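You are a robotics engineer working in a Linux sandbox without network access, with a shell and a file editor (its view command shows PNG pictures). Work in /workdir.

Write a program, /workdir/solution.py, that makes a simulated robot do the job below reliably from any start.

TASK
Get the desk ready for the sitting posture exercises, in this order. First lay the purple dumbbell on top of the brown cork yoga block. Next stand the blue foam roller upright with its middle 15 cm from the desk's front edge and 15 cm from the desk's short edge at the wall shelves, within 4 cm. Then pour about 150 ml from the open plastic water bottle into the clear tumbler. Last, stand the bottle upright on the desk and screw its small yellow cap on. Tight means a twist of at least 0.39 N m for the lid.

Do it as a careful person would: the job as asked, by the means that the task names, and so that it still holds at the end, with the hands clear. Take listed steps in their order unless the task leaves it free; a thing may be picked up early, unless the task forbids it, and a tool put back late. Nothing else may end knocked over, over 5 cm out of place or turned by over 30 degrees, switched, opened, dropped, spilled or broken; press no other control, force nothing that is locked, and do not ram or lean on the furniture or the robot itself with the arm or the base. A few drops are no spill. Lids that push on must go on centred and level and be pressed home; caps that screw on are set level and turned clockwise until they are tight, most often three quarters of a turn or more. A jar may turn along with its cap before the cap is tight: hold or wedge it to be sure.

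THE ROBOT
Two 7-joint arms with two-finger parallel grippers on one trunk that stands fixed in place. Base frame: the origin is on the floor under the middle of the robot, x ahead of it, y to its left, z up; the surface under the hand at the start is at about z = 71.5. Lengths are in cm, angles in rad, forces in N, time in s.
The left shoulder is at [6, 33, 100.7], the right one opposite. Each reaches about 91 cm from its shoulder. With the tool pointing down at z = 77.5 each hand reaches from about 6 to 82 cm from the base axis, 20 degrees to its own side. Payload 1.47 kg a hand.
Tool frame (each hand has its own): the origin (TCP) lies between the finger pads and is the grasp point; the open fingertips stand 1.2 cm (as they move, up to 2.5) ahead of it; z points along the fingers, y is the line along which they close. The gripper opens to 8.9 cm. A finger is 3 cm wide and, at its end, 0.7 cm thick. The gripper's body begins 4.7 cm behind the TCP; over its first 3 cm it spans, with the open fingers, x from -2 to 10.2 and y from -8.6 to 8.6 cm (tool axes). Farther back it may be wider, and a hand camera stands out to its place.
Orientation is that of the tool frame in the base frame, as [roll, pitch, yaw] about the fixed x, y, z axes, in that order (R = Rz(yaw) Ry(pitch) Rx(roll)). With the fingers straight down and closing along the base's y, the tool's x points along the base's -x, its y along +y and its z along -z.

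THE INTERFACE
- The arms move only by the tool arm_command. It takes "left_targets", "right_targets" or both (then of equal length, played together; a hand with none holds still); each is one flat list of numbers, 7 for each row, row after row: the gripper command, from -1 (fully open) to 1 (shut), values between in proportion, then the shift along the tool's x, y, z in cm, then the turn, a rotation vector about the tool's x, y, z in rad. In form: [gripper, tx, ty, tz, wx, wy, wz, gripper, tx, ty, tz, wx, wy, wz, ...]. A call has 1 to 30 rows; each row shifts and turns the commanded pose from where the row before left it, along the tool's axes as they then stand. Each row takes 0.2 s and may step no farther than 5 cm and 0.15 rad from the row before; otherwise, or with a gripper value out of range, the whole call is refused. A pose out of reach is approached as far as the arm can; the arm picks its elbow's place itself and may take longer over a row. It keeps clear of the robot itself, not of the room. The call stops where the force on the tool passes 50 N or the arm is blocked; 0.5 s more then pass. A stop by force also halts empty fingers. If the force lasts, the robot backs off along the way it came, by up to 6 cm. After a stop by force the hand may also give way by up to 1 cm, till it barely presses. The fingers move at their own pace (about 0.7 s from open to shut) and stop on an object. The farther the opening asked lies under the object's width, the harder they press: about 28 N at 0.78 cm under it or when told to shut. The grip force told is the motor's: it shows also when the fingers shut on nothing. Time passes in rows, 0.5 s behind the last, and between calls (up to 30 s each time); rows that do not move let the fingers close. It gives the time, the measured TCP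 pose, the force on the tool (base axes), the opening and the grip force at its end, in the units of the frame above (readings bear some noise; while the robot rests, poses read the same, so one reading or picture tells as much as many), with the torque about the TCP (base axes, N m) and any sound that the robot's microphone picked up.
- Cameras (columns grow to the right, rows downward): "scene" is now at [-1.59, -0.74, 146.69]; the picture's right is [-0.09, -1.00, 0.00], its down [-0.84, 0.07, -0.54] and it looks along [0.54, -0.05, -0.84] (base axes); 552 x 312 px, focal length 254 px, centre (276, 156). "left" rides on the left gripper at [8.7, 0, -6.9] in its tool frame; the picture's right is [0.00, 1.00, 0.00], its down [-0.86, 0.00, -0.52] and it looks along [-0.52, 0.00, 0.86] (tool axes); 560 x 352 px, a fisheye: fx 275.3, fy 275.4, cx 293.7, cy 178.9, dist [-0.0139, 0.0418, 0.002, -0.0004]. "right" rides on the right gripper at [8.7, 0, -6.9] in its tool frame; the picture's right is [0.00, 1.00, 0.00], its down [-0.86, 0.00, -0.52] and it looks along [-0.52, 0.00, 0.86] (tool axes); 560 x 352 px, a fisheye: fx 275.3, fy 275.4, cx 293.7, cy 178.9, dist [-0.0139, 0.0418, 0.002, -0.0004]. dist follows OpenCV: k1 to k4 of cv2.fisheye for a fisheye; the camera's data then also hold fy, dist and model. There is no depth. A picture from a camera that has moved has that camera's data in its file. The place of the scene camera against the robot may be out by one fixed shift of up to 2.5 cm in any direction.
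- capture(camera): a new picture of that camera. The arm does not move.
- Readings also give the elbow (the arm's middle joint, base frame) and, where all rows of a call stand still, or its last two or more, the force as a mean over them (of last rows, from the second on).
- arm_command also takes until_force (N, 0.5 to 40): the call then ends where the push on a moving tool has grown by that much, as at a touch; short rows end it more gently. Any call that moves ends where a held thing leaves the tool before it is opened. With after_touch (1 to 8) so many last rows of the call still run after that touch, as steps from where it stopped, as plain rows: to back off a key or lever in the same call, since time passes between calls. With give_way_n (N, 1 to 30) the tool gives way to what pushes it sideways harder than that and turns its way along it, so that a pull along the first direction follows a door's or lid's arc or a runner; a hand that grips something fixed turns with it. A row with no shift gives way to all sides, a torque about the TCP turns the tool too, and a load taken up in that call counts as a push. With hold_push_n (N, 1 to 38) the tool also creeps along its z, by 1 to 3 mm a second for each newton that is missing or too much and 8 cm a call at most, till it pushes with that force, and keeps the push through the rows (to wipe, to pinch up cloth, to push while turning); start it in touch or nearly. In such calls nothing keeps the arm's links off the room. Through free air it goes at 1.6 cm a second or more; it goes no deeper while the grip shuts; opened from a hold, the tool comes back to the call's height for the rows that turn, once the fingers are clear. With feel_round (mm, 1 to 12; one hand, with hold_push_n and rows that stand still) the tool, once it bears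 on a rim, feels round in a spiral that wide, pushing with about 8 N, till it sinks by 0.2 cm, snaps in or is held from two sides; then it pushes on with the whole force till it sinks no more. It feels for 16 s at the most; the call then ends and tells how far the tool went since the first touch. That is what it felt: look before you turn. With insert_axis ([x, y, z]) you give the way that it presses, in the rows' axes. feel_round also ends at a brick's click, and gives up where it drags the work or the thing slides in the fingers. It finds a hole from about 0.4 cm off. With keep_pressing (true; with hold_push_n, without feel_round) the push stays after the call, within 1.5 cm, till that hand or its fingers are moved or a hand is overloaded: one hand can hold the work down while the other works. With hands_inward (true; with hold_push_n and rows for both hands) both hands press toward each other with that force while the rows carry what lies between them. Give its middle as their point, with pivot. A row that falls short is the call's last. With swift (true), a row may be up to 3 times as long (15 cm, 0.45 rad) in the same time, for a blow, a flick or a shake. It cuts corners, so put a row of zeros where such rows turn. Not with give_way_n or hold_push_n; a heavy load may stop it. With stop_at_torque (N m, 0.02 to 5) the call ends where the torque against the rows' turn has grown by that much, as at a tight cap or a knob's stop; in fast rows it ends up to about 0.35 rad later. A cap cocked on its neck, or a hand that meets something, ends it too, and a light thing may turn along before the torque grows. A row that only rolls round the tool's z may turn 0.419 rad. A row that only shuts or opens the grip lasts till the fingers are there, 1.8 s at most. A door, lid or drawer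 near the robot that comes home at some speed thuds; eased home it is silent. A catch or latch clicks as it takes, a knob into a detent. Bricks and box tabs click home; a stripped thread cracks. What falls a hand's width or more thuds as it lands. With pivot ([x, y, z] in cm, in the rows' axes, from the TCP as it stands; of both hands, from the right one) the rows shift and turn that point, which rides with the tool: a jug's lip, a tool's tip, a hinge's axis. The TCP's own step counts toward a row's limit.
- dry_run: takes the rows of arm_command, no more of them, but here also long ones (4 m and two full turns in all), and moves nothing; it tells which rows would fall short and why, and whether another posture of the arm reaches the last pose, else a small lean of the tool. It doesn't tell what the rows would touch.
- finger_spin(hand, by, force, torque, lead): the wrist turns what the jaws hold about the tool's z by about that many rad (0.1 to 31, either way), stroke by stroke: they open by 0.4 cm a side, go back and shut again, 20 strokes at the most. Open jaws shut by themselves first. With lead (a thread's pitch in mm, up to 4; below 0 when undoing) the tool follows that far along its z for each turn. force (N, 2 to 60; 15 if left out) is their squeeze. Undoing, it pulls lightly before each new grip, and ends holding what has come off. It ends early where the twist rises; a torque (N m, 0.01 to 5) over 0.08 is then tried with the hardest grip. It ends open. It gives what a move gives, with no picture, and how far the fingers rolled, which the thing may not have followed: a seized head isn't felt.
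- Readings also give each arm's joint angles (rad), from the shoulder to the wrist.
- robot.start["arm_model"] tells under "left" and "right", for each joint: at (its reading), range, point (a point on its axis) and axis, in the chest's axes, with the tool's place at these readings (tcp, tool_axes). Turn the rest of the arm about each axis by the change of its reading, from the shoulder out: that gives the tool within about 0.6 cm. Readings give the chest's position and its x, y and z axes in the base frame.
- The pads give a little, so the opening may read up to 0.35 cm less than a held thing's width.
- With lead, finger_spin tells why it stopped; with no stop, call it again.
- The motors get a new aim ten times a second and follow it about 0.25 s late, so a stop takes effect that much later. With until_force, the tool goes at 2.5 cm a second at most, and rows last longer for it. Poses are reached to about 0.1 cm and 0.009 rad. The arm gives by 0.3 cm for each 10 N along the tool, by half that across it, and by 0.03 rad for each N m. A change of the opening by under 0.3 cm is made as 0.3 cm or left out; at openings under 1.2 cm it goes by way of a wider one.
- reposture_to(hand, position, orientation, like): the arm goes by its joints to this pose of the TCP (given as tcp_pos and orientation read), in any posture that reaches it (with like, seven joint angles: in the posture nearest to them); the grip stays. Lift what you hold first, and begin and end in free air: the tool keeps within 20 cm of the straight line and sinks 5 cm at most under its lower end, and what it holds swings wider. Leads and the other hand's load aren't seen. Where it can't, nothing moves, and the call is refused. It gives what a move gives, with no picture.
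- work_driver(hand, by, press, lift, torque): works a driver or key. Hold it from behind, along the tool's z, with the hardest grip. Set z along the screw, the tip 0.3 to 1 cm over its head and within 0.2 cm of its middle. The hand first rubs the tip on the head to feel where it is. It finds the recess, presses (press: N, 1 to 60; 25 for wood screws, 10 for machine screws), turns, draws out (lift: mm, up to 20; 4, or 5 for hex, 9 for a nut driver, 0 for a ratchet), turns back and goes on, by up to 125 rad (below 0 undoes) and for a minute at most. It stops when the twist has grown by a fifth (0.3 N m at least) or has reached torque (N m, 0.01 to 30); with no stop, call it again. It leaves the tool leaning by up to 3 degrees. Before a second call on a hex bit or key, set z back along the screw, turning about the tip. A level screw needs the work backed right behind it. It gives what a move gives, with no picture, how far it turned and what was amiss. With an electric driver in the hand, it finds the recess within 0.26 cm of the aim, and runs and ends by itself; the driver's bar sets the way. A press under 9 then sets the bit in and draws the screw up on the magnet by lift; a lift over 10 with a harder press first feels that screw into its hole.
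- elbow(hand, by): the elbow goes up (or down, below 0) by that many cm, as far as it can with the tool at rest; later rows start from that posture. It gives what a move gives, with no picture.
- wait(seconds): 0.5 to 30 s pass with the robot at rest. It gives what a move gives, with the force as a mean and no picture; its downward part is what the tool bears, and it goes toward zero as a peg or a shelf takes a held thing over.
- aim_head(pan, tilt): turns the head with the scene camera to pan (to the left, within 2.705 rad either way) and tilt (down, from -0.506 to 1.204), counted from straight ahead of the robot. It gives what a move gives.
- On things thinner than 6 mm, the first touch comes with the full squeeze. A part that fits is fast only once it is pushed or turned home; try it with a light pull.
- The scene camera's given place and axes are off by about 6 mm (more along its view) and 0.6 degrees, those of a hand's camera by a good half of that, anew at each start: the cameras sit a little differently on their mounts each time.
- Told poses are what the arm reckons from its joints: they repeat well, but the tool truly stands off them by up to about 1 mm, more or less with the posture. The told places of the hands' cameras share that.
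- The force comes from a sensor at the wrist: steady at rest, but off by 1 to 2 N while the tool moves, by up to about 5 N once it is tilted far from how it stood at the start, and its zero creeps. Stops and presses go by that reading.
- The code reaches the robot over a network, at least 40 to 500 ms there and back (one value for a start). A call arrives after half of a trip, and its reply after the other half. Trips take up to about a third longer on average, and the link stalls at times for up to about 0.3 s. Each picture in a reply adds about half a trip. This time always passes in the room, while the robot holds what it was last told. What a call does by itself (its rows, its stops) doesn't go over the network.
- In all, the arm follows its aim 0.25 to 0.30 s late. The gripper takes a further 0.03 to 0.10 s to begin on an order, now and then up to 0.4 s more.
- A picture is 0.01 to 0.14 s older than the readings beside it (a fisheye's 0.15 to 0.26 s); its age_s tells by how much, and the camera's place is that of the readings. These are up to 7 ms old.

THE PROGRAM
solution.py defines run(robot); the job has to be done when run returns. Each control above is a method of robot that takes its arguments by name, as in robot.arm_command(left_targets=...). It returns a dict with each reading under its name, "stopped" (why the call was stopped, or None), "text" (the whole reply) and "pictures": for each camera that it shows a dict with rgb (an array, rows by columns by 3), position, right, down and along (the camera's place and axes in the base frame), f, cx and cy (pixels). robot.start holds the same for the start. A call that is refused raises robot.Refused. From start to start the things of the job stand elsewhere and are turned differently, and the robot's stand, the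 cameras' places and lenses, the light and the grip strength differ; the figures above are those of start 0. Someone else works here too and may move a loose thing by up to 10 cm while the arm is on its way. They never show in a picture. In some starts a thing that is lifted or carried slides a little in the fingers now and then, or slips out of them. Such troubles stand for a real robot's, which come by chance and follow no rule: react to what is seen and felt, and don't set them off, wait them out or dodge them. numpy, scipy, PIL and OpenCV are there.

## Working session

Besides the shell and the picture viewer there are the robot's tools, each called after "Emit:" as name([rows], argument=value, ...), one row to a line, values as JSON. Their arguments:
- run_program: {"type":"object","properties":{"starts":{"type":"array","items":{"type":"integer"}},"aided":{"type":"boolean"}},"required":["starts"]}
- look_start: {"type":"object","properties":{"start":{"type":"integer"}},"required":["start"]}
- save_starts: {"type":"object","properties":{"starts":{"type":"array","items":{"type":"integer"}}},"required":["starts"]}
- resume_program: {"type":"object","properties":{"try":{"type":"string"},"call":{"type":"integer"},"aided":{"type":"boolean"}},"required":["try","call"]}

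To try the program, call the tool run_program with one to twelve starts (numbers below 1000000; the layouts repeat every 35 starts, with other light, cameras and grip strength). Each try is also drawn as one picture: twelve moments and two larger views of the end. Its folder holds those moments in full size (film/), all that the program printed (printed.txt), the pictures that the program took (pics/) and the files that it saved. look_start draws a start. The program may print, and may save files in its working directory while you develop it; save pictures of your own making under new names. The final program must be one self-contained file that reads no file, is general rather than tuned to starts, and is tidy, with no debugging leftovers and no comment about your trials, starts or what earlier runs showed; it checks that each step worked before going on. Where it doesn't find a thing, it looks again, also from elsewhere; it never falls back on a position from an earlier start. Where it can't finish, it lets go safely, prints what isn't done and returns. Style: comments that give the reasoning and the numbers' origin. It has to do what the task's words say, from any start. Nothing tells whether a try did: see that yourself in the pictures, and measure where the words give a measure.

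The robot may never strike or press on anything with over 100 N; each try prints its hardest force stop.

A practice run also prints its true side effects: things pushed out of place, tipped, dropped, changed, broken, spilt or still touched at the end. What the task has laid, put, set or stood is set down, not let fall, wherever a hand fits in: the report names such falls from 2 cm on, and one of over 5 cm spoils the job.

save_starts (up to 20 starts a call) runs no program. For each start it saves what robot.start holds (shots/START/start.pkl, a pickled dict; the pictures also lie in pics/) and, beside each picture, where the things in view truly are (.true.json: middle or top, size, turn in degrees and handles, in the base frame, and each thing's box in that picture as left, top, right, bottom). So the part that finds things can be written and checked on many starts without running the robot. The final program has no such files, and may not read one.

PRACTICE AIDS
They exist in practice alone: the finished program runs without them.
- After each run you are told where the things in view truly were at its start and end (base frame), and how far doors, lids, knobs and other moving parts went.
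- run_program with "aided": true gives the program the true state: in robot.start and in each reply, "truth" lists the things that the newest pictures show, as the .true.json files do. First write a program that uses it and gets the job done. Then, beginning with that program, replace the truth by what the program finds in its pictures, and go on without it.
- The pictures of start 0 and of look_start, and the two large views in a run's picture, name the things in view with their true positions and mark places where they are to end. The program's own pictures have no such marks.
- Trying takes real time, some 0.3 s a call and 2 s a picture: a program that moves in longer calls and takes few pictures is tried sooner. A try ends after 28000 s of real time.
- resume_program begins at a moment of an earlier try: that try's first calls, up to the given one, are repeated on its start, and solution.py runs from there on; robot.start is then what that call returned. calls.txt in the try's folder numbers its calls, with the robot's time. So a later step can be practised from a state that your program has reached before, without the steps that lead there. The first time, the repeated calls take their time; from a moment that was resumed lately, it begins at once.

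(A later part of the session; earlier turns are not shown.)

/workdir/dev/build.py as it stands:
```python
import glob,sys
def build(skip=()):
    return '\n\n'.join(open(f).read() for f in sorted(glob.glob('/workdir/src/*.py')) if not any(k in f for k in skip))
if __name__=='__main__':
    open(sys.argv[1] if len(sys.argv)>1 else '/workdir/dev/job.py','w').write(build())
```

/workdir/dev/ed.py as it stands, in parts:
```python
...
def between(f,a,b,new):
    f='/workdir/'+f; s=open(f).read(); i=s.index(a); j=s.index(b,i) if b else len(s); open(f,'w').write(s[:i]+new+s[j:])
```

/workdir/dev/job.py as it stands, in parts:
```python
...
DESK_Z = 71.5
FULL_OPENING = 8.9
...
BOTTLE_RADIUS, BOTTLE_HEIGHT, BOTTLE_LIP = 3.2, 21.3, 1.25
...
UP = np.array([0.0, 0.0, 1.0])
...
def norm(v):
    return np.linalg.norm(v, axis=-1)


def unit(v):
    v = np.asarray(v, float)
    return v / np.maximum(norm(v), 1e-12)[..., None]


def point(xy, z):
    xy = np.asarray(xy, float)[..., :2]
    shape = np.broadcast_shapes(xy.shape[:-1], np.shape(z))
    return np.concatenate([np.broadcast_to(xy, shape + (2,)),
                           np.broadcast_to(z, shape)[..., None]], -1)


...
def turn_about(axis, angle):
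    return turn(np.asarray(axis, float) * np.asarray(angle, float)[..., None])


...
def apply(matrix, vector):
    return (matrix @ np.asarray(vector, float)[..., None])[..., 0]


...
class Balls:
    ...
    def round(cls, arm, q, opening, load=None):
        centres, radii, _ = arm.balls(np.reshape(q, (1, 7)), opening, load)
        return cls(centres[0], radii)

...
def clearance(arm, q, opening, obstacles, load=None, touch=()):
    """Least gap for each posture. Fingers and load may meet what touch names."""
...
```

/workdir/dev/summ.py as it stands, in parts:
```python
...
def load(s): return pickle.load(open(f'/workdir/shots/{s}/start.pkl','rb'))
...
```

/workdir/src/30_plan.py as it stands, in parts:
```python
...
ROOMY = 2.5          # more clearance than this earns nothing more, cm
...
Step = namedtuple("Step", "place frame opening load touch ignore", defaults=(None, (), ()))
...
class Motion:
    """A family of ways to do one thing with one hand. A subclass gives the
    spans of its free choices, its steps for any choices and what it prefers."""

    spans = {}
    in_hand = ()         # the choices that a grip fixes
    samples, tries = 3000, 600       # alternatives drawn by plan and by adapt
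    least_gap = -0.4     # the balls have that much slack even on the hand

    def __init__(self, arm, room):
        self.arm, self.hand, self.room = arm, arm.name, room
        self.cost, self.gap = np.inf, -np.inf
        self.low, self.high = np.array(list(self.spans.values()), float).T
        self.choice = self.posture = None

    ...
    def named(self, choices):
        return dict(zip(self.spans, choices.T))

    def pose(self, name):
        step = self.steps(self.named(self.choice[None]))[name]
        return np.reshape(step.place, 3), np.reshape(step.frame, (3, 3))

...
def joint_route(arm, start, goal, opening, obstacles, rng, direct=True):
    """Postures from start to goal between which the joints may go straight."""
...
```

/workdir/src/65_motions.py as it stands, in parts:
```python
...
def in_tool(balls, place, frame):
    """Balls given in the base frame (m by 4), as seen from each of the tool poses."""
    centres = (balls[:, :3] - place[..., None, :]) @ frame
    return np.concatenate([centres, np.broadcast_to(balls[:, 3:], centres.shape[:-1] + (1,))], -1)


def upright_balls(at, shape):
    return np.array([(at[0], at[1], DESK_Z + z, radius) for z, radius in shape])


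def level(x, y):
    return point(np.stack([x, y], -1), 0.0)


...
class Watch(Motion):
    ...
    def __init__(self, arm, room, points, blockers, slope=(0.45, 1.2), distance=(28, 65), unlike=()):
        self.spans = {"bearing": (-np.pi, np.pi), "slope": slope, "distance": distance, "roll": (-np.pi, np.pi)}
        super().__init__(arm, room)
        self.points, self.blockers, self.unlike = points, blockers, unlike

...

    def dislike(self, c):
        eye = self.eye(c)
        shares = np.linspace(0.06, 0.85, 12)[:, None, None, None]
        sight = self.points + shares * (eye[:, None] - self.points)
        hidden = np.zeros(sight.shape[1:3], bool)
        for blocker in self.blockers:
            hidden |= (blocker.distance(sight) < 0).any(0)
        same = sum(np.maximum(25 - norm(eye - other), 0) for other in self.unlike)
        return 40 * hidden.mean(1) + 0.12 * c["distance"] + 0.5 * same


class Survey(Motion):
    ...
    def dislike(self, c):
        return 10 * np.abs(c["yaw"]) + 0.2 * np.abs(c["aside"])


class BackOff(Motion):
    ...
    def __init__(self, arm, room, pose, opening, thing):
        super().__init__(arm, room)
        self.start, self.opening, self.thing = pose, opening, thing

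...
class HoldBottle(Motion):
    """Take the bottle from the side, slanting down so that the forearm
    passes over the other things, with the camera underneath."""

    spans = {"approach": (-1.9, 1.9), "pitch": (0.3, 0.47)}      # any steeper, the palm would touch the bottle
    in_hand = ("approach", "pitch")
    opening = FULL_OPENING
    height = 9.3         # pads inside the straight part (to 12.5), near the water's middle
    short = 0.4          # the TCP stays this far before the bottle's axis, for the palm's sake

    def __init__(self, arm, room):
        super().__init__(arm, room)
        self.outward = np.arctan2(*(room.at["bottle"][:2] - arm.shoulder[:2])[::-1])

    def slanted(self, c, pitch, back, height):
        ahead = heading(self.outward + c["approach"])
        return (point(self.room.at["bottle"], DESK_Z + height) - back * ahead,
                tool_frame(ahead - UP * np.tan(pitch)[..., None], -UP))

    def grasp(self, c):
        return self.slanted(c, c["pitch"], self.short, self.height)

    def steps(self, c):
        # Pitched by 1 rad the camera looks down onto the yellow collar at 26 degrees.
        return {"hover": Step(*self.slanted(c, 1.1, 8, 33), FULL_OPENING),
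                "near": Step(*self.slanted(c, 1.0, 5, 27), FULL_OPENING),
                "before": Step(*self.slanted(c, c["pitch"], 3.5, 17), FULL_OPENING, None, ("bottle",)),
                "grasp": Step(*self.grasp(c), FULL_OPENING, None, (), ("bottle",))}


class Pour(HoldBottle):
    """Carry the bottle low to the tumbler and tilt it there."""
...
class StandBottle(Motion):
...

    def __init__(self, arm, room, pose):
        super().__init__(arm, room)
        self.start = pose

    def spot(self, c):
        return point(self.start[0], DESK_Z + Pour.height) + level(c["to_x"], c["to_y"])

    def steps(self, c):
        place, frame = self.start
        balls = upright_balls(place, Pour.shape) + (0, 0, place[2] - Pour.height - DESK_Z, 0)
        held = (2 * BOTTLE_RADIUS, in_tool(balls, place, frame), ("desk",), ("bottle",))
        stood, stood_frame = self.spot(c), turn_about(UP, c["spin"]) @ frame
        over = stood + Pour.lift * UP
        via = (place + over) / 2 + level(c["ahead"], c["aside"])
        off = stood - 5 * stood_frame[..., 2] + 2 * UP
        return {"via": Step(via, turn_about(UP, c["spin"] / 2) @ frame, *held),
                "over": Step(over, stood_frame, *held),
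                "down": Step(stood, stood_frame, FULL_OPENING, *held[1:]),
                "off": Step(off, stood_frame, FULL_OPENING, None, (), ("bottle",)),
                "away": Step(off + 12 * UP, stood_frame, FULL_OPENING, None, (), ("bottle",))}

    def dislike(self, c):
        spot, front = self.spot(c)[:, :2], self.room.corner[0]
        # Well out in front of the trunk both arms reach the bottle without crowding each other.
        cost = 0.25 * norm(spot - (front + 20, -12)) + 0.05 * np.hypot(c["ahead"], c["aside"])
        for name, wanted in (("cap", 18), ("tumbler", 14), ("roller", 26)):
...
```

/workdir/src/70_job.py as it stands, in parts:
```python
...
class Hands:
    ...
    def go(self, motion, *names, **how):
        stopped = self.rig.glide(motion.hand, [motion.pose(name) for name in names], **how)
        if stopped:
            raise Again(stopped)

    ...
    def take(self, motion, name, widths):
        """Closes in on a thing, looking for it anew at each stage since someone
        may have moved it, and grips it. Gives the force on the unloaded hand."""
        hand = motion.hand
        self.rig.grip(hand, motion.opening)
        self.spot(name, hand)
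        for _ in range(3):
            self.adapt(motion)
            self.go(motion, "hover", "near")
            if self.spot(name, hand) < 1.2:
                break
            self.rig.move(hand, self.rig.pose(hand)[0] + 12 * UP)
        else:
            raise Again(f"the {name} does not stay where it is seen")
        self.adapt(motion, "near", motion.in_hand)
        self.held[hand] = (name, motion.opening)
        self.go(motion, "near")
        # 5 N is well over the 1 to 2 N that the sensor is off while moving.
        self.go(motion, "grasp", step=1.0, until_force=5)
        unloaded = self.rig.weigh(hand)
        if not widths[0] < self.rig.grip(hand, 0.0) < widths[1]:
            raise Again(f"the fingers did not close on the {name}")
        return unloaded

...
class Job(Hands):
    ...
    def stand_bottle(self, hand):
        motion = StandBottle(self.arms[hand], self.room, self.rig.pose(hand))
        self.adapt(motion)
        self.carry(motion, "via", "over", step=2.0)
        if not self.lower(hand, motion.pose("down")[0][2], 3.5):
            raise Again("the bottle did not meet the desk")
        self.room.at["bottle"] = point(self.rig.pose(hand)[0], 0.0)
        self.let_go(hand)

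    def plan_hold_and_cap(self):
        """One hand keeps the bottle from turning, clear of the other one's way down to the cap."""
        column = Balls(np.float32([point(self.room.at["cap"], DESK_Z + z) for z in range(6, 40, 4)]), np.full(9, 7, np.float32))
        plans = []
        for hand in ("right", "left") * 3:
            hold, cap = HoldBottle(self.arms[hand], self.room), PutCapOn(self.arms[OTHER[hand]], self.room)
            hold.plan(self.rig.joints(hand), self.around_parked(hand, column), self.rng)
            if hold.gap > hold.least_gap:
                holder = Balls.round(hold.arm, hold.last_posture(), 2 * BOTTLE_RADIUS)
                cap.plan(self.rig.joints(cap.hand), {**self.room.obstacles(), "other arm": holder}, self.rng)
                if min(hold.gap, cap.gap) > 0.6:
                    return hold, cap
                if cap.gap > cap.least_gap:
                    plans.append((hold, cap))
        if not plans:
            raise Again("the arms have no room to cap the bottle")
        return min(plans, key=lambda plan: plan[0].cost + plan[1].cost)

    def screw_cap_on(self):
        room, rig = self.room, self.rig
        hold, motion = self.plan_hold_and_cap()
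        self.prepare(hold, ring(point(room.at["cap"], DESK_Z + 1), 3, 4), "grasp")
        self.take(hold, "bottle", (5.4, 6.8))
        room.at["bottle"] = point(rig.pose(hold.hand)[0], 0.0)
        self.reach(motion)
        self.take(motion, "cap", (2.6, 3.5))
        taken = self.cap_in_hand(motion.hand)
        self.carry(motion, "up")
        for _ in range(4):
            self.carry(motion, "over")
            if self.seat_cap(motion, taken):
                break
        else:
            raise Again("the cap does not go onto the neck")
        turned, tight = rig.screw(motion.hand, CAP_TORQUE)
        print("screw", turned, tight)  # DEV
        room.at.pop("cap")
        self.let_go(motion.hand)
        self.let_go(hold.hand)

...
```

```bash
cd /workdir; python3 - <<'E'
import sys; sys.path.insert(0,'dev'); from ed import *
P='src/30_plan.py'; M='src/65_motions.py'; Jb='src/70_job.py'
sub(P,"    samples, tries =","    closing_in = (\"near\",)       # the steps between the last look and the grasp\n    samples, tries =")
sub(M,'''    in_hand = ("approach", "pitch")
''','''    in_hand = ("approach", "pitch")
    closing_in = ("near", "before")
''')
sub(Jb,'''        self.go(motion, "near")
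''','''        self.go(motion, *motion.closing_in, step=2.5)
''')
sub(Jb,'''        room.at["bottle"] = point(rig.pose(hold.hand)[0], 0.0)
''','')
sub(Jb,'self.room.at["bottle"] = point(self.rig.pose(hand)[0], 0.0)','self.room.at["bottle"] = point(motion.spot(motion.named(motion.choice[None]))[0], 0.0)')
between(M,'    def __init__(self, arm, room, pose):\n        super().__init__(arm, room)\n        self.start = pose\n\n    def spot','    def dislike(self, c):\n        spot, front','''    def __init__(self, arm, room, pose):
        super().__init__(arm, room)
        self.start = pose
        self.ahead = unit(pose[1][:, 2] * (1, 1, 0))
        self.axis = pose[0] + Pour.short * self.ahead

    def spot(self, c):
        return point(self.axis, DESK_Z + Pour.height) + level(c["to_x"], c["to_y"])

    def steps(self, c):
        place, frame = self.start
        balls = upright_balls(self.axis, Pour.shape) + (0, 0, place[2] - Pour.height - DESK_Z, 0)
        held = (2 * BOTTLE_RADIUS, in_tool(balls, place, frame), ("desk",), ("bottle",))
        spin = turn_about(UP, c["spin"])
        stood, stood_frame = self.spot(c) - Pour.short * apply(spin, self.ahead), spin @ frame
        over = stood + Pour.lift * UP
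        via = (place + over) / 2 + level(c["ahead"], c["aside"])
        off = stood - 6 * stood_frame[..., 2] + 1.2 * UP
        return {"via": Step(via, turn_about(UP, c["spin"] / 2) @ frame, *held),
                "over": Step(over, stood_frame, *held),
                "down": Step(stood, stood_frame, FULL_OPENING, *held[1:]),
                "off": Step(off, stood_frame, FULL_OPENING, None, (), ("bottle",)),
                "away": Step(off + 10 * UP, stood_frame, FULL_OPENING, None, (), ("bottle",))}

''')
sub(Jb,'for hand in ("right", "left") * 3:','for hand in ("left", "right") * 3:')
E
python3 dev/build.py; cd dev; (OMP_NUM_THREADS=1 timeout 1500 python3 dry.py all > ../tmp/dry.txt 2>&1 &) ; sleep 500; grep -v -E "LayD|StandR|Pour" ../tmp/dry.txt | cut -c1-150 | head -150
```

```text
== 0 None 32s travel 11 bottle [ 46.03 -22.3 ]: The job is done.
  adapt StandBottle r True (inf, -inf) [16.53 12.47  0.75 -3.66  8.44] 1.8
  plan HoldBottle l None (3.9, 1.2) [-0.82  0.39] 0.8
  plan PutCapOn r None (2.7, 2.3) [ 3.13 -0.8 ] 3.8
== 1 None 37s travel 22 bottle [ 42.54 -18.49]: The job is done.
  adapt StandBottle r True (inf, -inf) [11.64 14.89  1.04 -2.26  3.88] 1.9
  plan HoldBottle l None (3.0, 1.9) [-1.08  0.47] 0.8
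  plan PutCapOn r None (2.4, 2.5) [ 2.18 -0.02] 4.2
== 2 None 35s travel 15 bottle [ 46.98 -19.78]: The job is done.
  adapt Survey r False (inf, -inf) None 0.1
  adapt StandBottle r True (inf, -inf) [14.25  4.6   1.09 -4.51 -0.39] 2.2
  plan HoldBottle l None (2.0, 2.0) [-1.14  0.47] 0.9
  plan PutCapOn r None (2.8, 2.5) [ 1.69 -0.02] 4.0
== 3 None 40s travel 17 bottle [ 45.65 -12.95]: The job is done.
  adapt StandBottle r True (inf, -inf) [11.11 10.47  0.98 -3.04  6.34] 2.3
  plan HoldBottle l None (3.2, 1.4) [-1.19  0.46] 0.9
  plan PutCapOn r None (2.3, 2.5) [2.42 0.01] 4.3
== 4 None 34s travel 19 bottle [ 31.59 -24.73]: The job is done.
  adapt StandBottle r True (inf, -inf) [-0.31 -3.17 -0.29 -1.04 -0.61] 1.8
  plan HoldBottle l None (39.8, -1.1) [0.57 0.46] 0.6
  plan HoldBottle r None (2.1, 2.0) [1.9  0.47] 1.2
  plan PutCapOn l None (3.8, 2.1) [-0.45 -0.01] 4.2
== 5 None 35s travel 15 bottle [ 49.69 -12.1 ]: The job is done.
  adapt Survey r False (inf, -inf) None 0.1
  adapt StandBottle r True (inf, -inf) [14.45 30.43  0.79 -7.52  8.26] 2.2
  plan HoldBottle l None (2.4, 2.0) [-1.18  0.47] 1.0
  plan PutCapOn r None (2.1, 2.5) [ 2.41 -0.  ] 4.5
== 6 None 38s travel 14 bottle [ 44.56 -17.47]: The job is done.
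  adapt StandBottle r True (inf, -inf) [15.51  8.68  0.42 -0.66  2.95] 2.1
  plan HoldBottle l None (1.8, 2.0) [-1.04  0.47] 1.0
  plan PutCapOn r None (2.0, 2.5) [ 2.21 -0.01] 4.2
== 7 None 39s travel 16 bottle [50.93 -3.22]: The job is done.
  adapt StandBottle r True (inf, -inf) [16.05 18.1   1.1   1.12  4.85] 2.0
  plan HoldBottle l None (4.9, 0.5) [-1.46  0.36] 0.8
  plan PutCapOn r None (2.6, 2.5) [-0.22 -0.01] 4.0
  plan HoldBottle r None (2.7, 2.0) [1.08 0.47] 0.9
  plan PutCapOn l None (2.5, 2.5) [-1.41 -0.01] 3.7
== 9 None 34s travel 20 bottle [ 47.25 -18.68]: The job is done.
  adapt Survey r False (inf, -inf) None 0.1
  adapt StandBottle r True (inf, -inf) [ 2.86 29.69  0.27 -0.9   1.17] 1.9
  plan HoldBottle l None (2.9, 1.9) [-1.16  0.47] 0.9
  plan PutCapOn r None (2.2, 2.5) [ 1.17 -0.01] 4.3
== 10 None 34s travel 16 bottle [45.39 -8.63]: The job is done.
  adapt StandBottle r True (inf, -inf) [ 4.5  -1.07  0.18 -0.41 -0.22] 1.7
  plan HoldBottle l None (2.6, 1.9) [-1.2   0.47] 1.0
  plan PutCapOn r None (2.4, 2.5) [ 2.35 -0.  ] 4.5
== 11 None 103s travel 15 bottle [ 35.2 -14.8]: pour: no clear way for the arm; trying again | pour: no clear way for the arm; trying again | pour: no
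NO ROUTE left [ 0.02 -0.31  0.35  1.41  0.12  2.02 -0.14] [ 0.87  0.71  0.21  2.34 -0.47 -1.14 -1.1 ] [18.81  2.04]
NO ROUTE left [ 0.02 -0.31  0.35  1.41  0.12  2.02 -0.14] [ 0.87  0.71  0.21  2.34 -0.47 -1.14 -1.1 ] [18.81  2.04]
NO ROUTE left [ 0.02 -0.31  0.35  1.41  0.12  2.02 -0.14] [ 0.87  0.71  0.21  2.34 -0.47 -1.14 -1.1 ] [18.81  2.04]
NO ROUTE left [ 0.02 -0.31  0.35  1.41  0.12  2.02 -0.14] [ 0.87  0.71  0.21  2.34 -0.47 -1.14 -1.1 ] [18.81  2.04]
== 12 None 114s travel 23 bottle [ 38.37 -14.12]: pour: no route for the right arm; trying again | The job is done.
  adapt Survey r False (inf, -inf) None 0.1
NO ROUTE right [-0.18 -0.85  1.98  1.18 -0.39  1.44 -0.61] [-0.34  0.72  1.94  1.88 -0.79  2.02 -0.28] [6.38 5.95]
NO ROUTE right [-0.18 -0.85  1.98  1.18 -0.39  1.44 -0.61] [-0.34  0.72  1.94  1.88 -0.79  2.02 -0.28] [6.38 5.95]
NO ROUTE right [-0.18 -0.85  1.98  1.18 -0.39  1.44 -0.61] [-0.34  0.72  1.94  1.88 -0.79  2.02 -0.28] [6.38 5.95]
NO ROUTE right [-0.18 -0.85  1.98  1.18 -0.39  1.44 -0.61] [-0.34  0.72  1.94  1.88 -0.79  2.02 -0.28] [6.38 5.95]
NO ROUTE right [-0.18 -0.85  1.98  1.18 -0.39  1.44 -0.61] [-0.52 -0.27  1.19  1.87  0.26  1.37 -0.49] [6.38 2.89]
NO ROUTE right [-0.18 -0.85  1.98  1.18 -0.39  1.44 -0.61] [-0.52 -0.27  1.19  1.87  0.26  1.37 -0.49] [6.38 2.89]
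NO ROUTE right [-0.18 -0.85  1.98  1.18 -0.39  1.44 -0.61] [-0.52 -0.27  1.19  1.87  0.26  1.37 -0.49] [6.38 2.89]
NO ROUTE right [-0.18 -0.85  1.98  1.18 -0.39  1.44 -0.61] [-0.52 -0.27  1.19  1.87  0.26  1.37 -0.49] [6.38 2.89]
NO ROUTE right [-0.18 -0.85  1.98  1.18 -0.39  1.44 -0.61] [-0.51 -0.4   1.33  1.88  0.19  1.34 -0.29] [6.38 4.02]
NO ROUTE right [-0.18 -0.85  1.98  1.18 -0.39  1.44 -0.61] [-0.51 -0.4   1.33  1.88  0.19  1.34 -0.29] [6.38 4.02]
NO ROUTE right [-0.18 -0.85  1.98  1.18 -0.39  1.44 -0.61] [-0.51 -0.4   1.33  1.88  0.19  1.34 -0.29] [6.38 4.02]
NO ROUTE right [-0.18 -0.85  1.98  1.18 -0.39  1.44 -0.61] [-0.51 -0.4   1.33  1.88  0.19  1.34 -0.29] [6.38 4.02]
NO ROUTE right [-0.18 -0.85  1.98  1.18 -0.39  1.44 -0.61] [-0.4  -0.51  1.3   1.93  0.23  1.33 -0.45] [6.38 2.61]
NO ROUTE right [-0.18 -0.85  1.98  1.18 -0.39  1.44 -0.61] [-0.4  -0.51  1.3   1.93  0.23  1.33 -0.45] [6.38 2.61]
NO ROUTE right [-0.18 -0.85  1.98  1.18 -0.39  1.44 -0.61] [-0.4  -0.51  1.3   1.93  0.23  1.33 -0.45] [6.38 2.61]
NO ROUTE right [-0.18 -0.85  1.98  1.18 -0.39  1.44 -0.61] [-0.4  -0.51  1.3   1.93  0.23  1.33 -0.45] [6.38 2.61]
NO ROUTE right [-0.18 -0.85  1.98  1.18 -0.39  1.44 -0.61] [-0.66 -0.29  1.48  1.81  0.2   1.4  -0.59] [6.38 3.3 ]
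NO ROUTE right [-0.18 -0.85  1.98  1.18 -0.39  1.44 -0.61] [-0.66 -0.29  1.48  1.81  0.2   1.4  -0.59] [6.38 3.3 ]
NO ROUTE right [-0.18 -0.85  1.98  1.18 -0.39  1.44 -0.61] [-0.66 -0.29  1.48  1.81  0.2   1.4  -0.59] [6.38 3.3 ]
NO ROUTE right [-0.18 -0.85  1.98  1.18 -0.39  1.44 -0.61] [-0.66 -0.29  1.48  1.81  0.2   1.4  -0.59] [6.38 3.3 ]
NO ROUTE right [-0.18 -0.85  1.98  1.18 -0.39  1.44 -0.61] [-0.46 -0.32  1.38  1.88  0.12  1.34 -0.4 ] [6.38 3.64]
NO ROUTE right [-0.18 -0.85  1.98  1.18 -0.39  1.44 -0.61] [-0.46 -0.32  1.38  1.88  0.12  1.34 -0.4 ] [6.38 3.64]
NO ROUTE right [-0.18 -0.85  1.98  1.18 -0.39  1.44 -0.61] [-0.46 -0.32  1.38  1.88  0.12  1.34 -0.4 ] [6.38 3.64]
NO ROUTE right [-0.18 -0.85  1.98  1.18 -0.39  1.44 -0.61] [-0.46 -0.32  1.38  1.88  0.12  1.34 -0.4 ] [6.38 3.64]
NO ROUTE right [-0.18 -0.85  1.98  1.18 -0.39  1.44 -0.61] [-0.12 -0.38  1.25  2.01 -0.07  1.25  0.02] [6.38 2.63]
NO ROUTE right [-0.18 -0.85  1.98  1.18 -0.39  1.44 -0.61] [-0.12 -0.38  1.25  2.01 -0.07  1.25  0.02] [6.38 2.63]
NO ROUTE right [-0.18 -0.85  1.98  1.18 -0.39  1.44 -0.61] [-0.12 -0.38  1.25  2.01 -0.07  1.25  0.02] [6.38 2.63]
NO ROUTE right [-0.18 -0.85  1.98  1.18 -0.39  1.44 -0.61] [-0.12 -0.38  1.25  2.01 -0.07  1.25  0.02] [6.38 2.63]
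NO ROUTE right [-0.18 -0.85  1.98  1.18 -0.39  1.44 -0.61] [-0.79 -0.28  1.32  1.83  0.32  1.29 -0.55] [6.38 2.54]
NO ROUTE right [-0.18 -0.85  1.98  1.18 -0.39  1.44 -0.61] [-0.79 -0.28  1.32  1.83  0.32  1.29 -0.55] [6.38 2.54]
NO ROUTE right [-0.18 -0.85  1.98  1.18 -0.39  1.44 -0.61] [-0.79 -0.28  1.32  1.83  0.32  1.29 -0.55] [6.38 2.54]
NO ROUTE right [-0.18 -0.85  1.98  1.18 -0.39  1.44 -0.61] [-0.79 -0.28  1.32  1.83  0.32  1.29 -0.55] [6.38 2.54]
NO ROUTE right [-0.18 -0.85  1.98  1.18 -0.39  1.44 -0.61] [-0.41 -0.27  1.38  1.93 -0.03  1.21 -0.45] [6.38 3.56]
NO ROUTE right [-0.18 -0.85  1.98  1.18 -0.39  1.44 -0.61] [-0.41 -0.27  1.38  1.93 -0.03  1.21 -0.45] [6.38 3.56]
NO ROUTE right [-0.18 -0.85  1.98  1.18 -0.39  1.44 -0.61] [-0.41 -0.27  1.38  1.93 -0.03  1.21 -0.45] [6.38 3.56]
NO ROUTE right [-0.18 -0.85  1.98  1.18 -0.39  1.44 -0.61] [-0.41 -0.27  1.38  1.93 -0.03  1.21 -0.45] [6.38 3.56]
NO ROUTE right [-0.18 -0.85  1.98  1.18 -0.39  1.44 -0.61] [-0.48 -0.49  1.39  1.94  0.19  1.23 -0.69] [6.38 2.8 ]
NO ROUTE right [-0.18 -0.85  1.98  1.18 -0.39  1.44 -0.61] [-0.48 -0.49  1.39  1.94  0.19  1.23 -0.69] [6.38 2.8 ]
NO ROUTE right [-0.18 -0.85  1.98  1.18 -0.39  1.44 -0.61] [-0.48 -0.49  1.39  1.94  0.19  1.23 -0.69] [6.38 2.8 ]
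NO ROUTE right [-0.18 -0.85  1.98  1.18 -0.39  1.44 -0.61] [-0.48 -0.49  1.39  1.94  0.19  1.23 -0.69] [6.38 2.8 ]
  adapt StandBottle l True (inf, -inf) [ 9.52  5.2   0.69  0.47 -1.17] 2.2
  plan HoldBottle l None (3.4, 1.6) [-1.05  0.47] 1.0
  plan PutCapOn r None (3.9, 1.5) [ 2.33 -0.02] 4.0
== 13 None 36s travel 22 bottle [ 44.58 -13.88]: The job is done.
  adapt StandBottle r True (inf, -inf) [ 5.57  7.21 -0.03  1.45 -1.3 ] 2.1
  plan HoldBottle l None (3.2, 1.8) [-1.02  0.46] 1.0
  plan PutCapOn r None (2.4, 2.5) [ 2.3 -0.1] 4.5
== 15 None 33s travel 21 bottle [ 38.26 -24.54]: The job is done.
  adapt StandBottle r True (inf, -inf) [ 9.36 14.95  1.1   1.14 -4.47] 1.8
  plan HoldBottle l None (2.5, 2.0) [-0.89  0.47] 0.8
  plan PutCapOn r None (2.2, 2.5) [ 2.5  -0.13] 3.4
== 16 None 31s travel 15 bottle [ 51.14 -14.26]: The job is done.
  adapt StandBottle r True (inf, -inf) [17.28 14.56  0.84 -4.32 -0.61] 1.8
  plan HoldBottle l None (2.9, 1.6) [-1.16  0.46] 0.8
  plan PutCapOn r None (2.4, 2.5) [-3.14 -0.81] 3.8
== 17 None 29s travel 14 bottle [ 44.97 -13.52]: The job is done.
  adapt StandBottle l True (inf, -inf) [ 4.01  5.11  0.18 -0.09 -4.86] 1.5
  plan HoldBottle l None (3.5, 1.8) [-1.01  0.45] 0.9
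  plan PutCapOn r None (2.1, 2.5) [-0.85  0.09] 3.9
== 18 None 80s travel 22 bottle [ 51.71 -25.66]: pour: no route for the right arm; trying again | The job is done.
NO ROUTE right [ 0.31 -0.53  0.    2.35  1.38  0.83 -0.41] [-0.58  0.43  1.64  1.76 -0.67  1.83 -0.53] [4.35 3.49]
NO ROUTE right [ 0.31 -0.53  0.    2.35  1.38  0.83 -0.41] [-0.58  0.43  1.64  1.76 -0.67  1.83 -0.53] [4.35 3.49]
NO ROUTE right [ 0.31 -0.53  0.    2.35  1.38  0.83 -0.41] [-0.58  0.43  1.64  1.76 -0.67  1.83 -0.53] [4.35 3.49]
NO ROUTE right [ 0.31 -0.53  0.    2.35  1.38  0.83 -0.41] [-0.58  0.43  1.64  1.76 -0.67  1.83 -0.53] [4.35 3.49]
NO ROUTE right [-0.04 -0.58 -0.11  2.45  0.52  1.05 -0.54] [-0.33 -0.6  -0.15  2.39  0.34  1.07 -0.59] [2.64 2.56]
NO ROUTE right [-0.04 -0.58 -0.11  2.45  0.52  1.05 -0.54] [-0.33 -0.6  -0.15  2.39  0.34  1.07 -0.59] [2.64 2.56]
NO ROUTE right [-0.04 -0.58 -0.11  2.45  0.52  1.05 -0.54] [-0.33 -0.6  -0.15  2.39  0.34  1.07 -0.59] [2.64 2.56]
NO ROUTE right [-0.04 -0.58 -0.11  2.45  0.52  1.05 -0.54] [-0.33 -0.6  -0.15  2.39  0.34  1.07 -0.59] [2.64 2.56]
NO ROUTE right [-0.04 -0.58 -0.11  2.45  0.52  1.05 -0.54] [-0.31 -0.67 -0.15  2.44  0.34  1.05 -0.65] [2.64 2.53]
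NO ROUTE right [-0.04 -0.58 -0.11  2.45  0.52  1.05 -0.54] [-0.31 -0.67 -0.15  2.44  0.34  1.05 -0.65] [2.64 2.53]
NO ROUTE right [-0.04 -0.58 -0.11  2.45  0.52  1.05 -0.54] [-0.31 -0.67 -0.15  2.44  0.34  1.05 -0.65] [2.64 2.53]
NO ROUTE right [-0.04 -0.58 -0.11  2.45  0.52  1.05 -0.54] [-0.31 -0.67 -0.15  2.44  0.34  1.05 -0.65] [2.64 2.53]
NO ROUTE right [-0.04 -0.58 -0.11  2.45  0.52  1.05 -0.54] [-0.3  -0.64 -0.13  2.42  0.32  1.06 -0.62] [2.64 2.52]
NO ROUTE right [-0.04 -0.58 -0.11  2.45  0.52  1.05 -0.54] [-0.3  -0.64 -0.13  2.42  0.32  1.06 -0.62] [2.64 2.52]
NO ROUTE right [-0.04 -0.58 -0.11  2.45  0.52  1.05 -0.54] [-0.3  -0.64 -0.13  2.42  0.32  1.06 -0.62] [2.64 2.52]
NO ROUTE right [-0.04 -0.58 -0.11  2.45  0.52  1.05 -0.54] [-0.3  -0.64 -0.13  2.42  0.32  1.06 -0.62] [2.64 2.52]
NO ROUTE right [-0.04 -0.58 -0.11  2.45  0.52  1.05 -0.54] [-0.32 -0.6  -0.18  2.39  0.36  1.08 -0.66] [2.64 2.55]
NO ROUTE right [-0.04 -0.58 -0.11  2.45  0.52  1.05 -0.54] [-0.32 -0.6  -0.18  2.39  0.36  1.08 -0.66] [2.64 2.55]
NO ROUTE right [-0.04 -0.58 -0.11  2.45  0.52  1.05 -0.54] [-0.32 -0.6  -0.18  2.39  0.36  1.08 -0.66] [2.64 2.55]
NO ROUTE right [-0.04 -0.58 -0.11  2.45  0.52  1.05 -0.54] [-0.32 -0.6  -0.18  2.39  0.36  1.08 -0.66] [2.64 2.55]
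NO ROUTE right [-0.04 -0.58 -0.11  2.45  0.52  1.05 -0.54] [-0.36 -0.65 -0.14  2.44  0.35  1.05 -0.56] [2.64 2.63]
NO ROUTE right [-0.04 -0.58 -0.11  2.45  0.52  1.05 -0.54] [-0.36 -0.65 -0.14  2.44  0.35  1.05 -0.56] [2.64 2.63]
NO ROUTE right [-0.04 -0.58 -0.11  2.45  0.52  1.05 -0.54] [-0.36 -0.65 -0.14  2.44  0.35  1.05 -0.56] [2.64 2.63]
NO ROUTE right [-0.04 -0.58 -0.11  2.45  0.52  1.05 -0.54] [-0.36 -0.65 -0.14  2.44  0.35  1.05 -0.56] [2.64 2.63]
NO ROUTE right [-0.04 -0.58 -0.11  2.45  0.52  1.05 -0.54] [-0.33 -0.66 -0.07  2.43  0.3   1.04 -0.52] [2.64 2.56]
NO ROUTE right [-0.04 -0.58 -0.11  2.45  0.52  1.05 -0.54] [-0.33 -0.66 -0.07  2.43  0.3   1.04 -0.52] [2.64 2.56]
NO ROUTE right [-0.04 -0.58 -0.11  2.45  0.52  1.05 -0.54] [-0.33 -0.66 -0.07  2.43  0.3   1.04 -0.52] [2.64 2.56]
NO ROUTE right [-0.04 -0.58 -0.11  2.45  0.52  1.05 -0.54] [-0.33 -0.66 -0.07  2.43  0.3   1.04 -0.52] [2.64 2.56]
  adapt StandBottle r True (inf, -inf) [14.77  1.49  1.48  4.18 -1.49] 1.8
  plan HoldBottle l None (3.8, 1.3) [-0.79  0.47] 0.7
  plan PutCapOn r None (2.4, 2.5) [ 2.97 -0.8 ] 3.8
== 19 None 32s travel 24 bottle [ 39.82 -17.  ]: The job is done.
  adapt StandBottle r True (inf, -inf) [  7.78   4.67   1.34 -11.51  -5.12] 1.7
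  plan HoldBottle l None (2.9, 2.0) [-0.99  0.47] 0.9
  plan PutCapOn r None (3.6, 2.5) [ 2.07 -0.11] 3.6
== 20 None 70s travel 17 bottle [ 46.4  -13.35]: pour: no clear way for the arm; trying again | pour: no clear way for the arm; trying again | screw_c
  adapt StandBottle r True (inf, -inf) [ 5.97  6.92  0.47  1.45 -0.5 ] 1.9
```

```bash
cd /workdir; pkill -f dry.py; grep "==" tmp/dry.txt | tail -n +20 | cut -c1-200; python3 - <<'E'
import sys; sys.path.insert(0,'dev'); from ed import *
P='src/30_plan.py'; M='src/65_motions.py'; Jb='src/70_job.py'
between(P,'def joint_route',None,'''def joint_route(arm, start, goal, opening, obstacles, rng, direct=True):
    """Postures from start to goal between which the joints may go straight.
    Random trees grow from both ends until they meet; the longer that takes,
    the less clearance they ask for, down to 1 cm."""
    ends = clearance(arm, np.array([start, goal]), opening, obstacles)

    def is_clear(a, b):
        a, b = np.broadcast_arrays(a, b)
        shares = np.linspace(0, 1, int(np.abs(b - a).max() / 0.08) + 3)[:, None, None]
        q = a + shares * (b - a)
        gap = clearance(arm, q.reshape(-1, 7), opening, obstacles).reshape(len(shares), -1)
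        # Close to its ends the route cannot have more room than they have.
        return (gap >= np.minimum(wanted, np.minimum(ends[0] - 0.4 + 4 * np.abs(q - start).max(-1),
                                                     ends[1] - 0.4 + 4 * np.abs(q - goal).max(-1)))).all(0)

    trees = [[[start]], [[goal]]]        # each branch lists its postures from the root on
    for wanted in np.linspace(ROOMY, 1.0, 24):
        a, b = (np.array([branch[-1] for branch in tree]) for tree in trees)
        apart = norm(a[:, None] - b) * rng.uniform(1, 1.5, (len(a), len(b)))
        i, j = np.unravel_index(np.argsort(apart, None)[:40], apart.shape)
        meet = np.flatnonzero(is_clear(a[i], b[j]) & (direct | (i + j > 0)))
        if len(meet):
            rest, route = (trees[0][i[meet[0]]] + trees[1][j[meet[0]]][::-1])[1:], [start]
            while rest:      # leave out what a straight move can pass by
                reach = is_clear(route[-1], np.array(rest))
                reach[-1] &= direct or len(route) > 1
                skip = max(np.flatnonzero(reach), default=0)
                route, rest = route + [rest[skip]], rest[skip + 1:]
            return route[1:]
        for tree, tips in zip(trees, (a, b)):
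            aims = start + rng.random((60, 1)) * (goal - start) + rng.normal(0, 1, (60, 7)) * rng.uniform(0.2, 1.3, (60, 1))
            nearest = np.argmin(norm(aims[:, None] - tips), 1)
            way = np.clip(aims, arm.low + 0.15, arm.high - 0.15) - tips[nearest]
            new = tips[nearest] + way * np.minimum(1, rng.uniform(0.2, 0.9, 60) / np.abs(way).max(1))[:, None]
            tree += [tree[nearest[k]] + [new[k]] for k in np.flatnonzero(is_clear(tips[nearest], new))]
    return None
''')
E
python3 dev/build.py; cd dev; cat > t8.py <<'E'
import glob,pickle,time; from job import *
np.set_printoptions(precision=2,suppress=True,linewidth=170)
rng=np.random.default_rng(1)
for f in sorted(glob.glob('/workdir/tmp/route_*.pkl')):
    arm,a,b,op,obs=pickle.load(open(f,'rb')); t=time.time(); r=joint_route(arm,a,b,op,obs,rng)
    q=np.linspace(a,b,30); worst={k:round(float(clearance(arm,q,op,{k:o}).min()),1) for k,o in obs.items()}
    print(f[-9:],arm.name,None if r is None else (len(r),round(sum(np.abs(y-x).max() for x,y in zip([a]+r,r)),1)),round(np.abs(a-b).max(),1),round(time.time()-t,1),{k:v for k,v in worst.items() if v<2.5})
E
OMP_NUM_THREADS=1 python3 t8.py
```

```text
== 21 None 29s travel 16 bottle [ 40.76 -24.54]: The job is done.
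== 22 None 30s travel 14 bottle [ 41.67 -16.17]: The job is done.
== 23 None 29s travel 16 bottle [ 41.34 -14.28]: The job is done.
_1235.pkl left None 3.2 1.7 {'bottle': -3.7, 'other arm': 1.1}
_1416.pkl left (4, np.float64(5.2)) 4.4 0.9 {'head': -11.6, 'other arm': -5.6}
_2099.pkl left (4, np.float64(3.9)) 1.4 0.6 {'head': -11.7, 'other arm': -10.1}
_3137.pkl right (3, np.float64(4.4)) 0.8 0.7 {'head': -11.2, 'other arm': -5.4}
e_373.pkl right (4, np.float64(3.1)) 1.5 0.3 {'head': -11.1, 'other arm': -0.0}
_4054.pkl right (1, np.float64(0.3)) 0.3 0.1 {'other arm': 2.4}
_6239.pkl left None 2.6 1.6 {'head': 1.6, 'other arm': -9.6}
_6253.pkl right (4, np.float64(3.8)) 0.8 0.6 {'head': -12.8, 'other arm': -5.9}
_8031.pkl right (1, np.float64(2.0)) 2.0 0.1 {'other arm': 2.4}
```

```bash
cd /workdir/dev; cat > t9.py <<'E'
import glob,pickle,time; from job import *
np.set_printoptions(precision=2,suppress=True,linewidth=170)
rng=np.random.default_rng(1)
for f in ('1235','6239'):
    arm,a,b,op,obs=pickle.load(open(f'/workdir/tmp/route_{f}.pkl','rb'))
    print(a,b,arm.pose(np.array([a,b]))[0])
    for q in (a,b): print({k:round(float(clearance(arm,q[None],op,{k:o}).min()),1) for k,o in obs.items()})
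    print(obs['other arm'].centres[[8,13,20,23,-1]])
    print([joint_route(arm,a,b,op,obs,rng) is not None for _ in range(6)])
    print(arm.low,arm.high)
E
OMP_NUM_THREADS=1 python3 t9.py
```

```text
[ 0.02 -0.31  0.35  1.41  0.12  2.02 -0.14] [ 0.87  0.71  0.21  2.34 -0.47 -1.14 -1.1 ] [[ 33.47  16.56 127.34]
 [ 23.84 -22.99  87.1 ]]
{'desk': 22.2, 'timer': 22.2, 'low row': 22.2, 'middle row': 22.2, 'back row': 22.2, 'pedal exerciser': 22.2, 'shelves': 22.2, 'wall cupboard': 22.2, 'deck': 22.2, 'head': 18.8, 'roller': 22.2, 'block': 22.2, 'dumbbell': 22.2, 'bottle': 22.2, 'tumbler': 22.2, 'cap': 22.2, 'other arm': 18.8}
{'desk': 9.4, 'timer': 16.7, 'low row': 16.7, 'middle row': 16.7, 'back row': 16.7, 'pedal exerciser': 16.7, 'shelves': 16.7, 'wall cupboard': 16.7, 'deck': 7.3, 'head': 15.7, 'roller': 7.3, 'block': 16.7, 'dumbbell': 16.7, 'bottle': 2.9, 'tumbler': 13.5, 'cap': 12.4, 'other arm': 2.0}
[[ 15.29  -7.83 104.01]
 [ 22.12 -10.07 118.78]
 [ 19.37 -35.25 128.91]
 [ 27.81 -40.79 131.25]
 [ 33.19 -46.32 107.16]]
[False, False, True, False, False, False]
[-3.05 -2.02 -3.05 -0.05 -3.05 -1.66 -3.05] [3.05 2.06 3.05 3.16 3.05 3.11 3.05]
[ 2.42 -0.69 -0.97  2.67 -2.01  0.6   0.33] [ 0.96  0.23 -0.34  1.64  0.56  1.15  1.77] [[ 11.9  -12.6   98.12]
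 [ 46.67 -10.03 104.5 ]]
{'desk': 13.1, 'timer': 13.1, 'low row': 13.1, 'middle row': 13.1, 'back row': 13.1, 'pedal exerciser': 13.1, 'shelves': 13.1, 'wall cupboard': 13.1, 'deck': 13.1, 'head': 1.6, 'roller': 13.1, 'block': 13.1, 'dumbbell': 13.1, 'bottle': 13.1, 'tumbler': 13.1, 'cap': 13.1, 'other arm': 4.3}
{'desk': 21.1, 'timer': 21.1, 'low row': 21.1, 'middle row': 21.1, 'back row': 21.1, 'pedal exerciser': 21.1, 'shelves': 21.1, 'wall cupboard': 21.1, 'deck': 21.1, 'head': 17.7, 'roller': 20.5, 'block': 21.1, 'dumbbell': 21.1, 'bottle': 10.1, 'tumbler': 21.1, 'cap': 21.1, 'other arm': 7.8}
[[  0.28 -39.27 126.33]
 [ 10.86 -28.22 130.9 ]
 [ 27.23 -15.87 113.08]
 [ 26.56  -5.57 114.13]
 [ 32.69  -2.59  89.77]]
[False, True, True, True, True, True]
[-3.05 -2.02 -3.05 -0.05 -3.05 -1.66 -3.05] [3.05 2.06 3.05 3.16 3.05 3.11 3.05]
```

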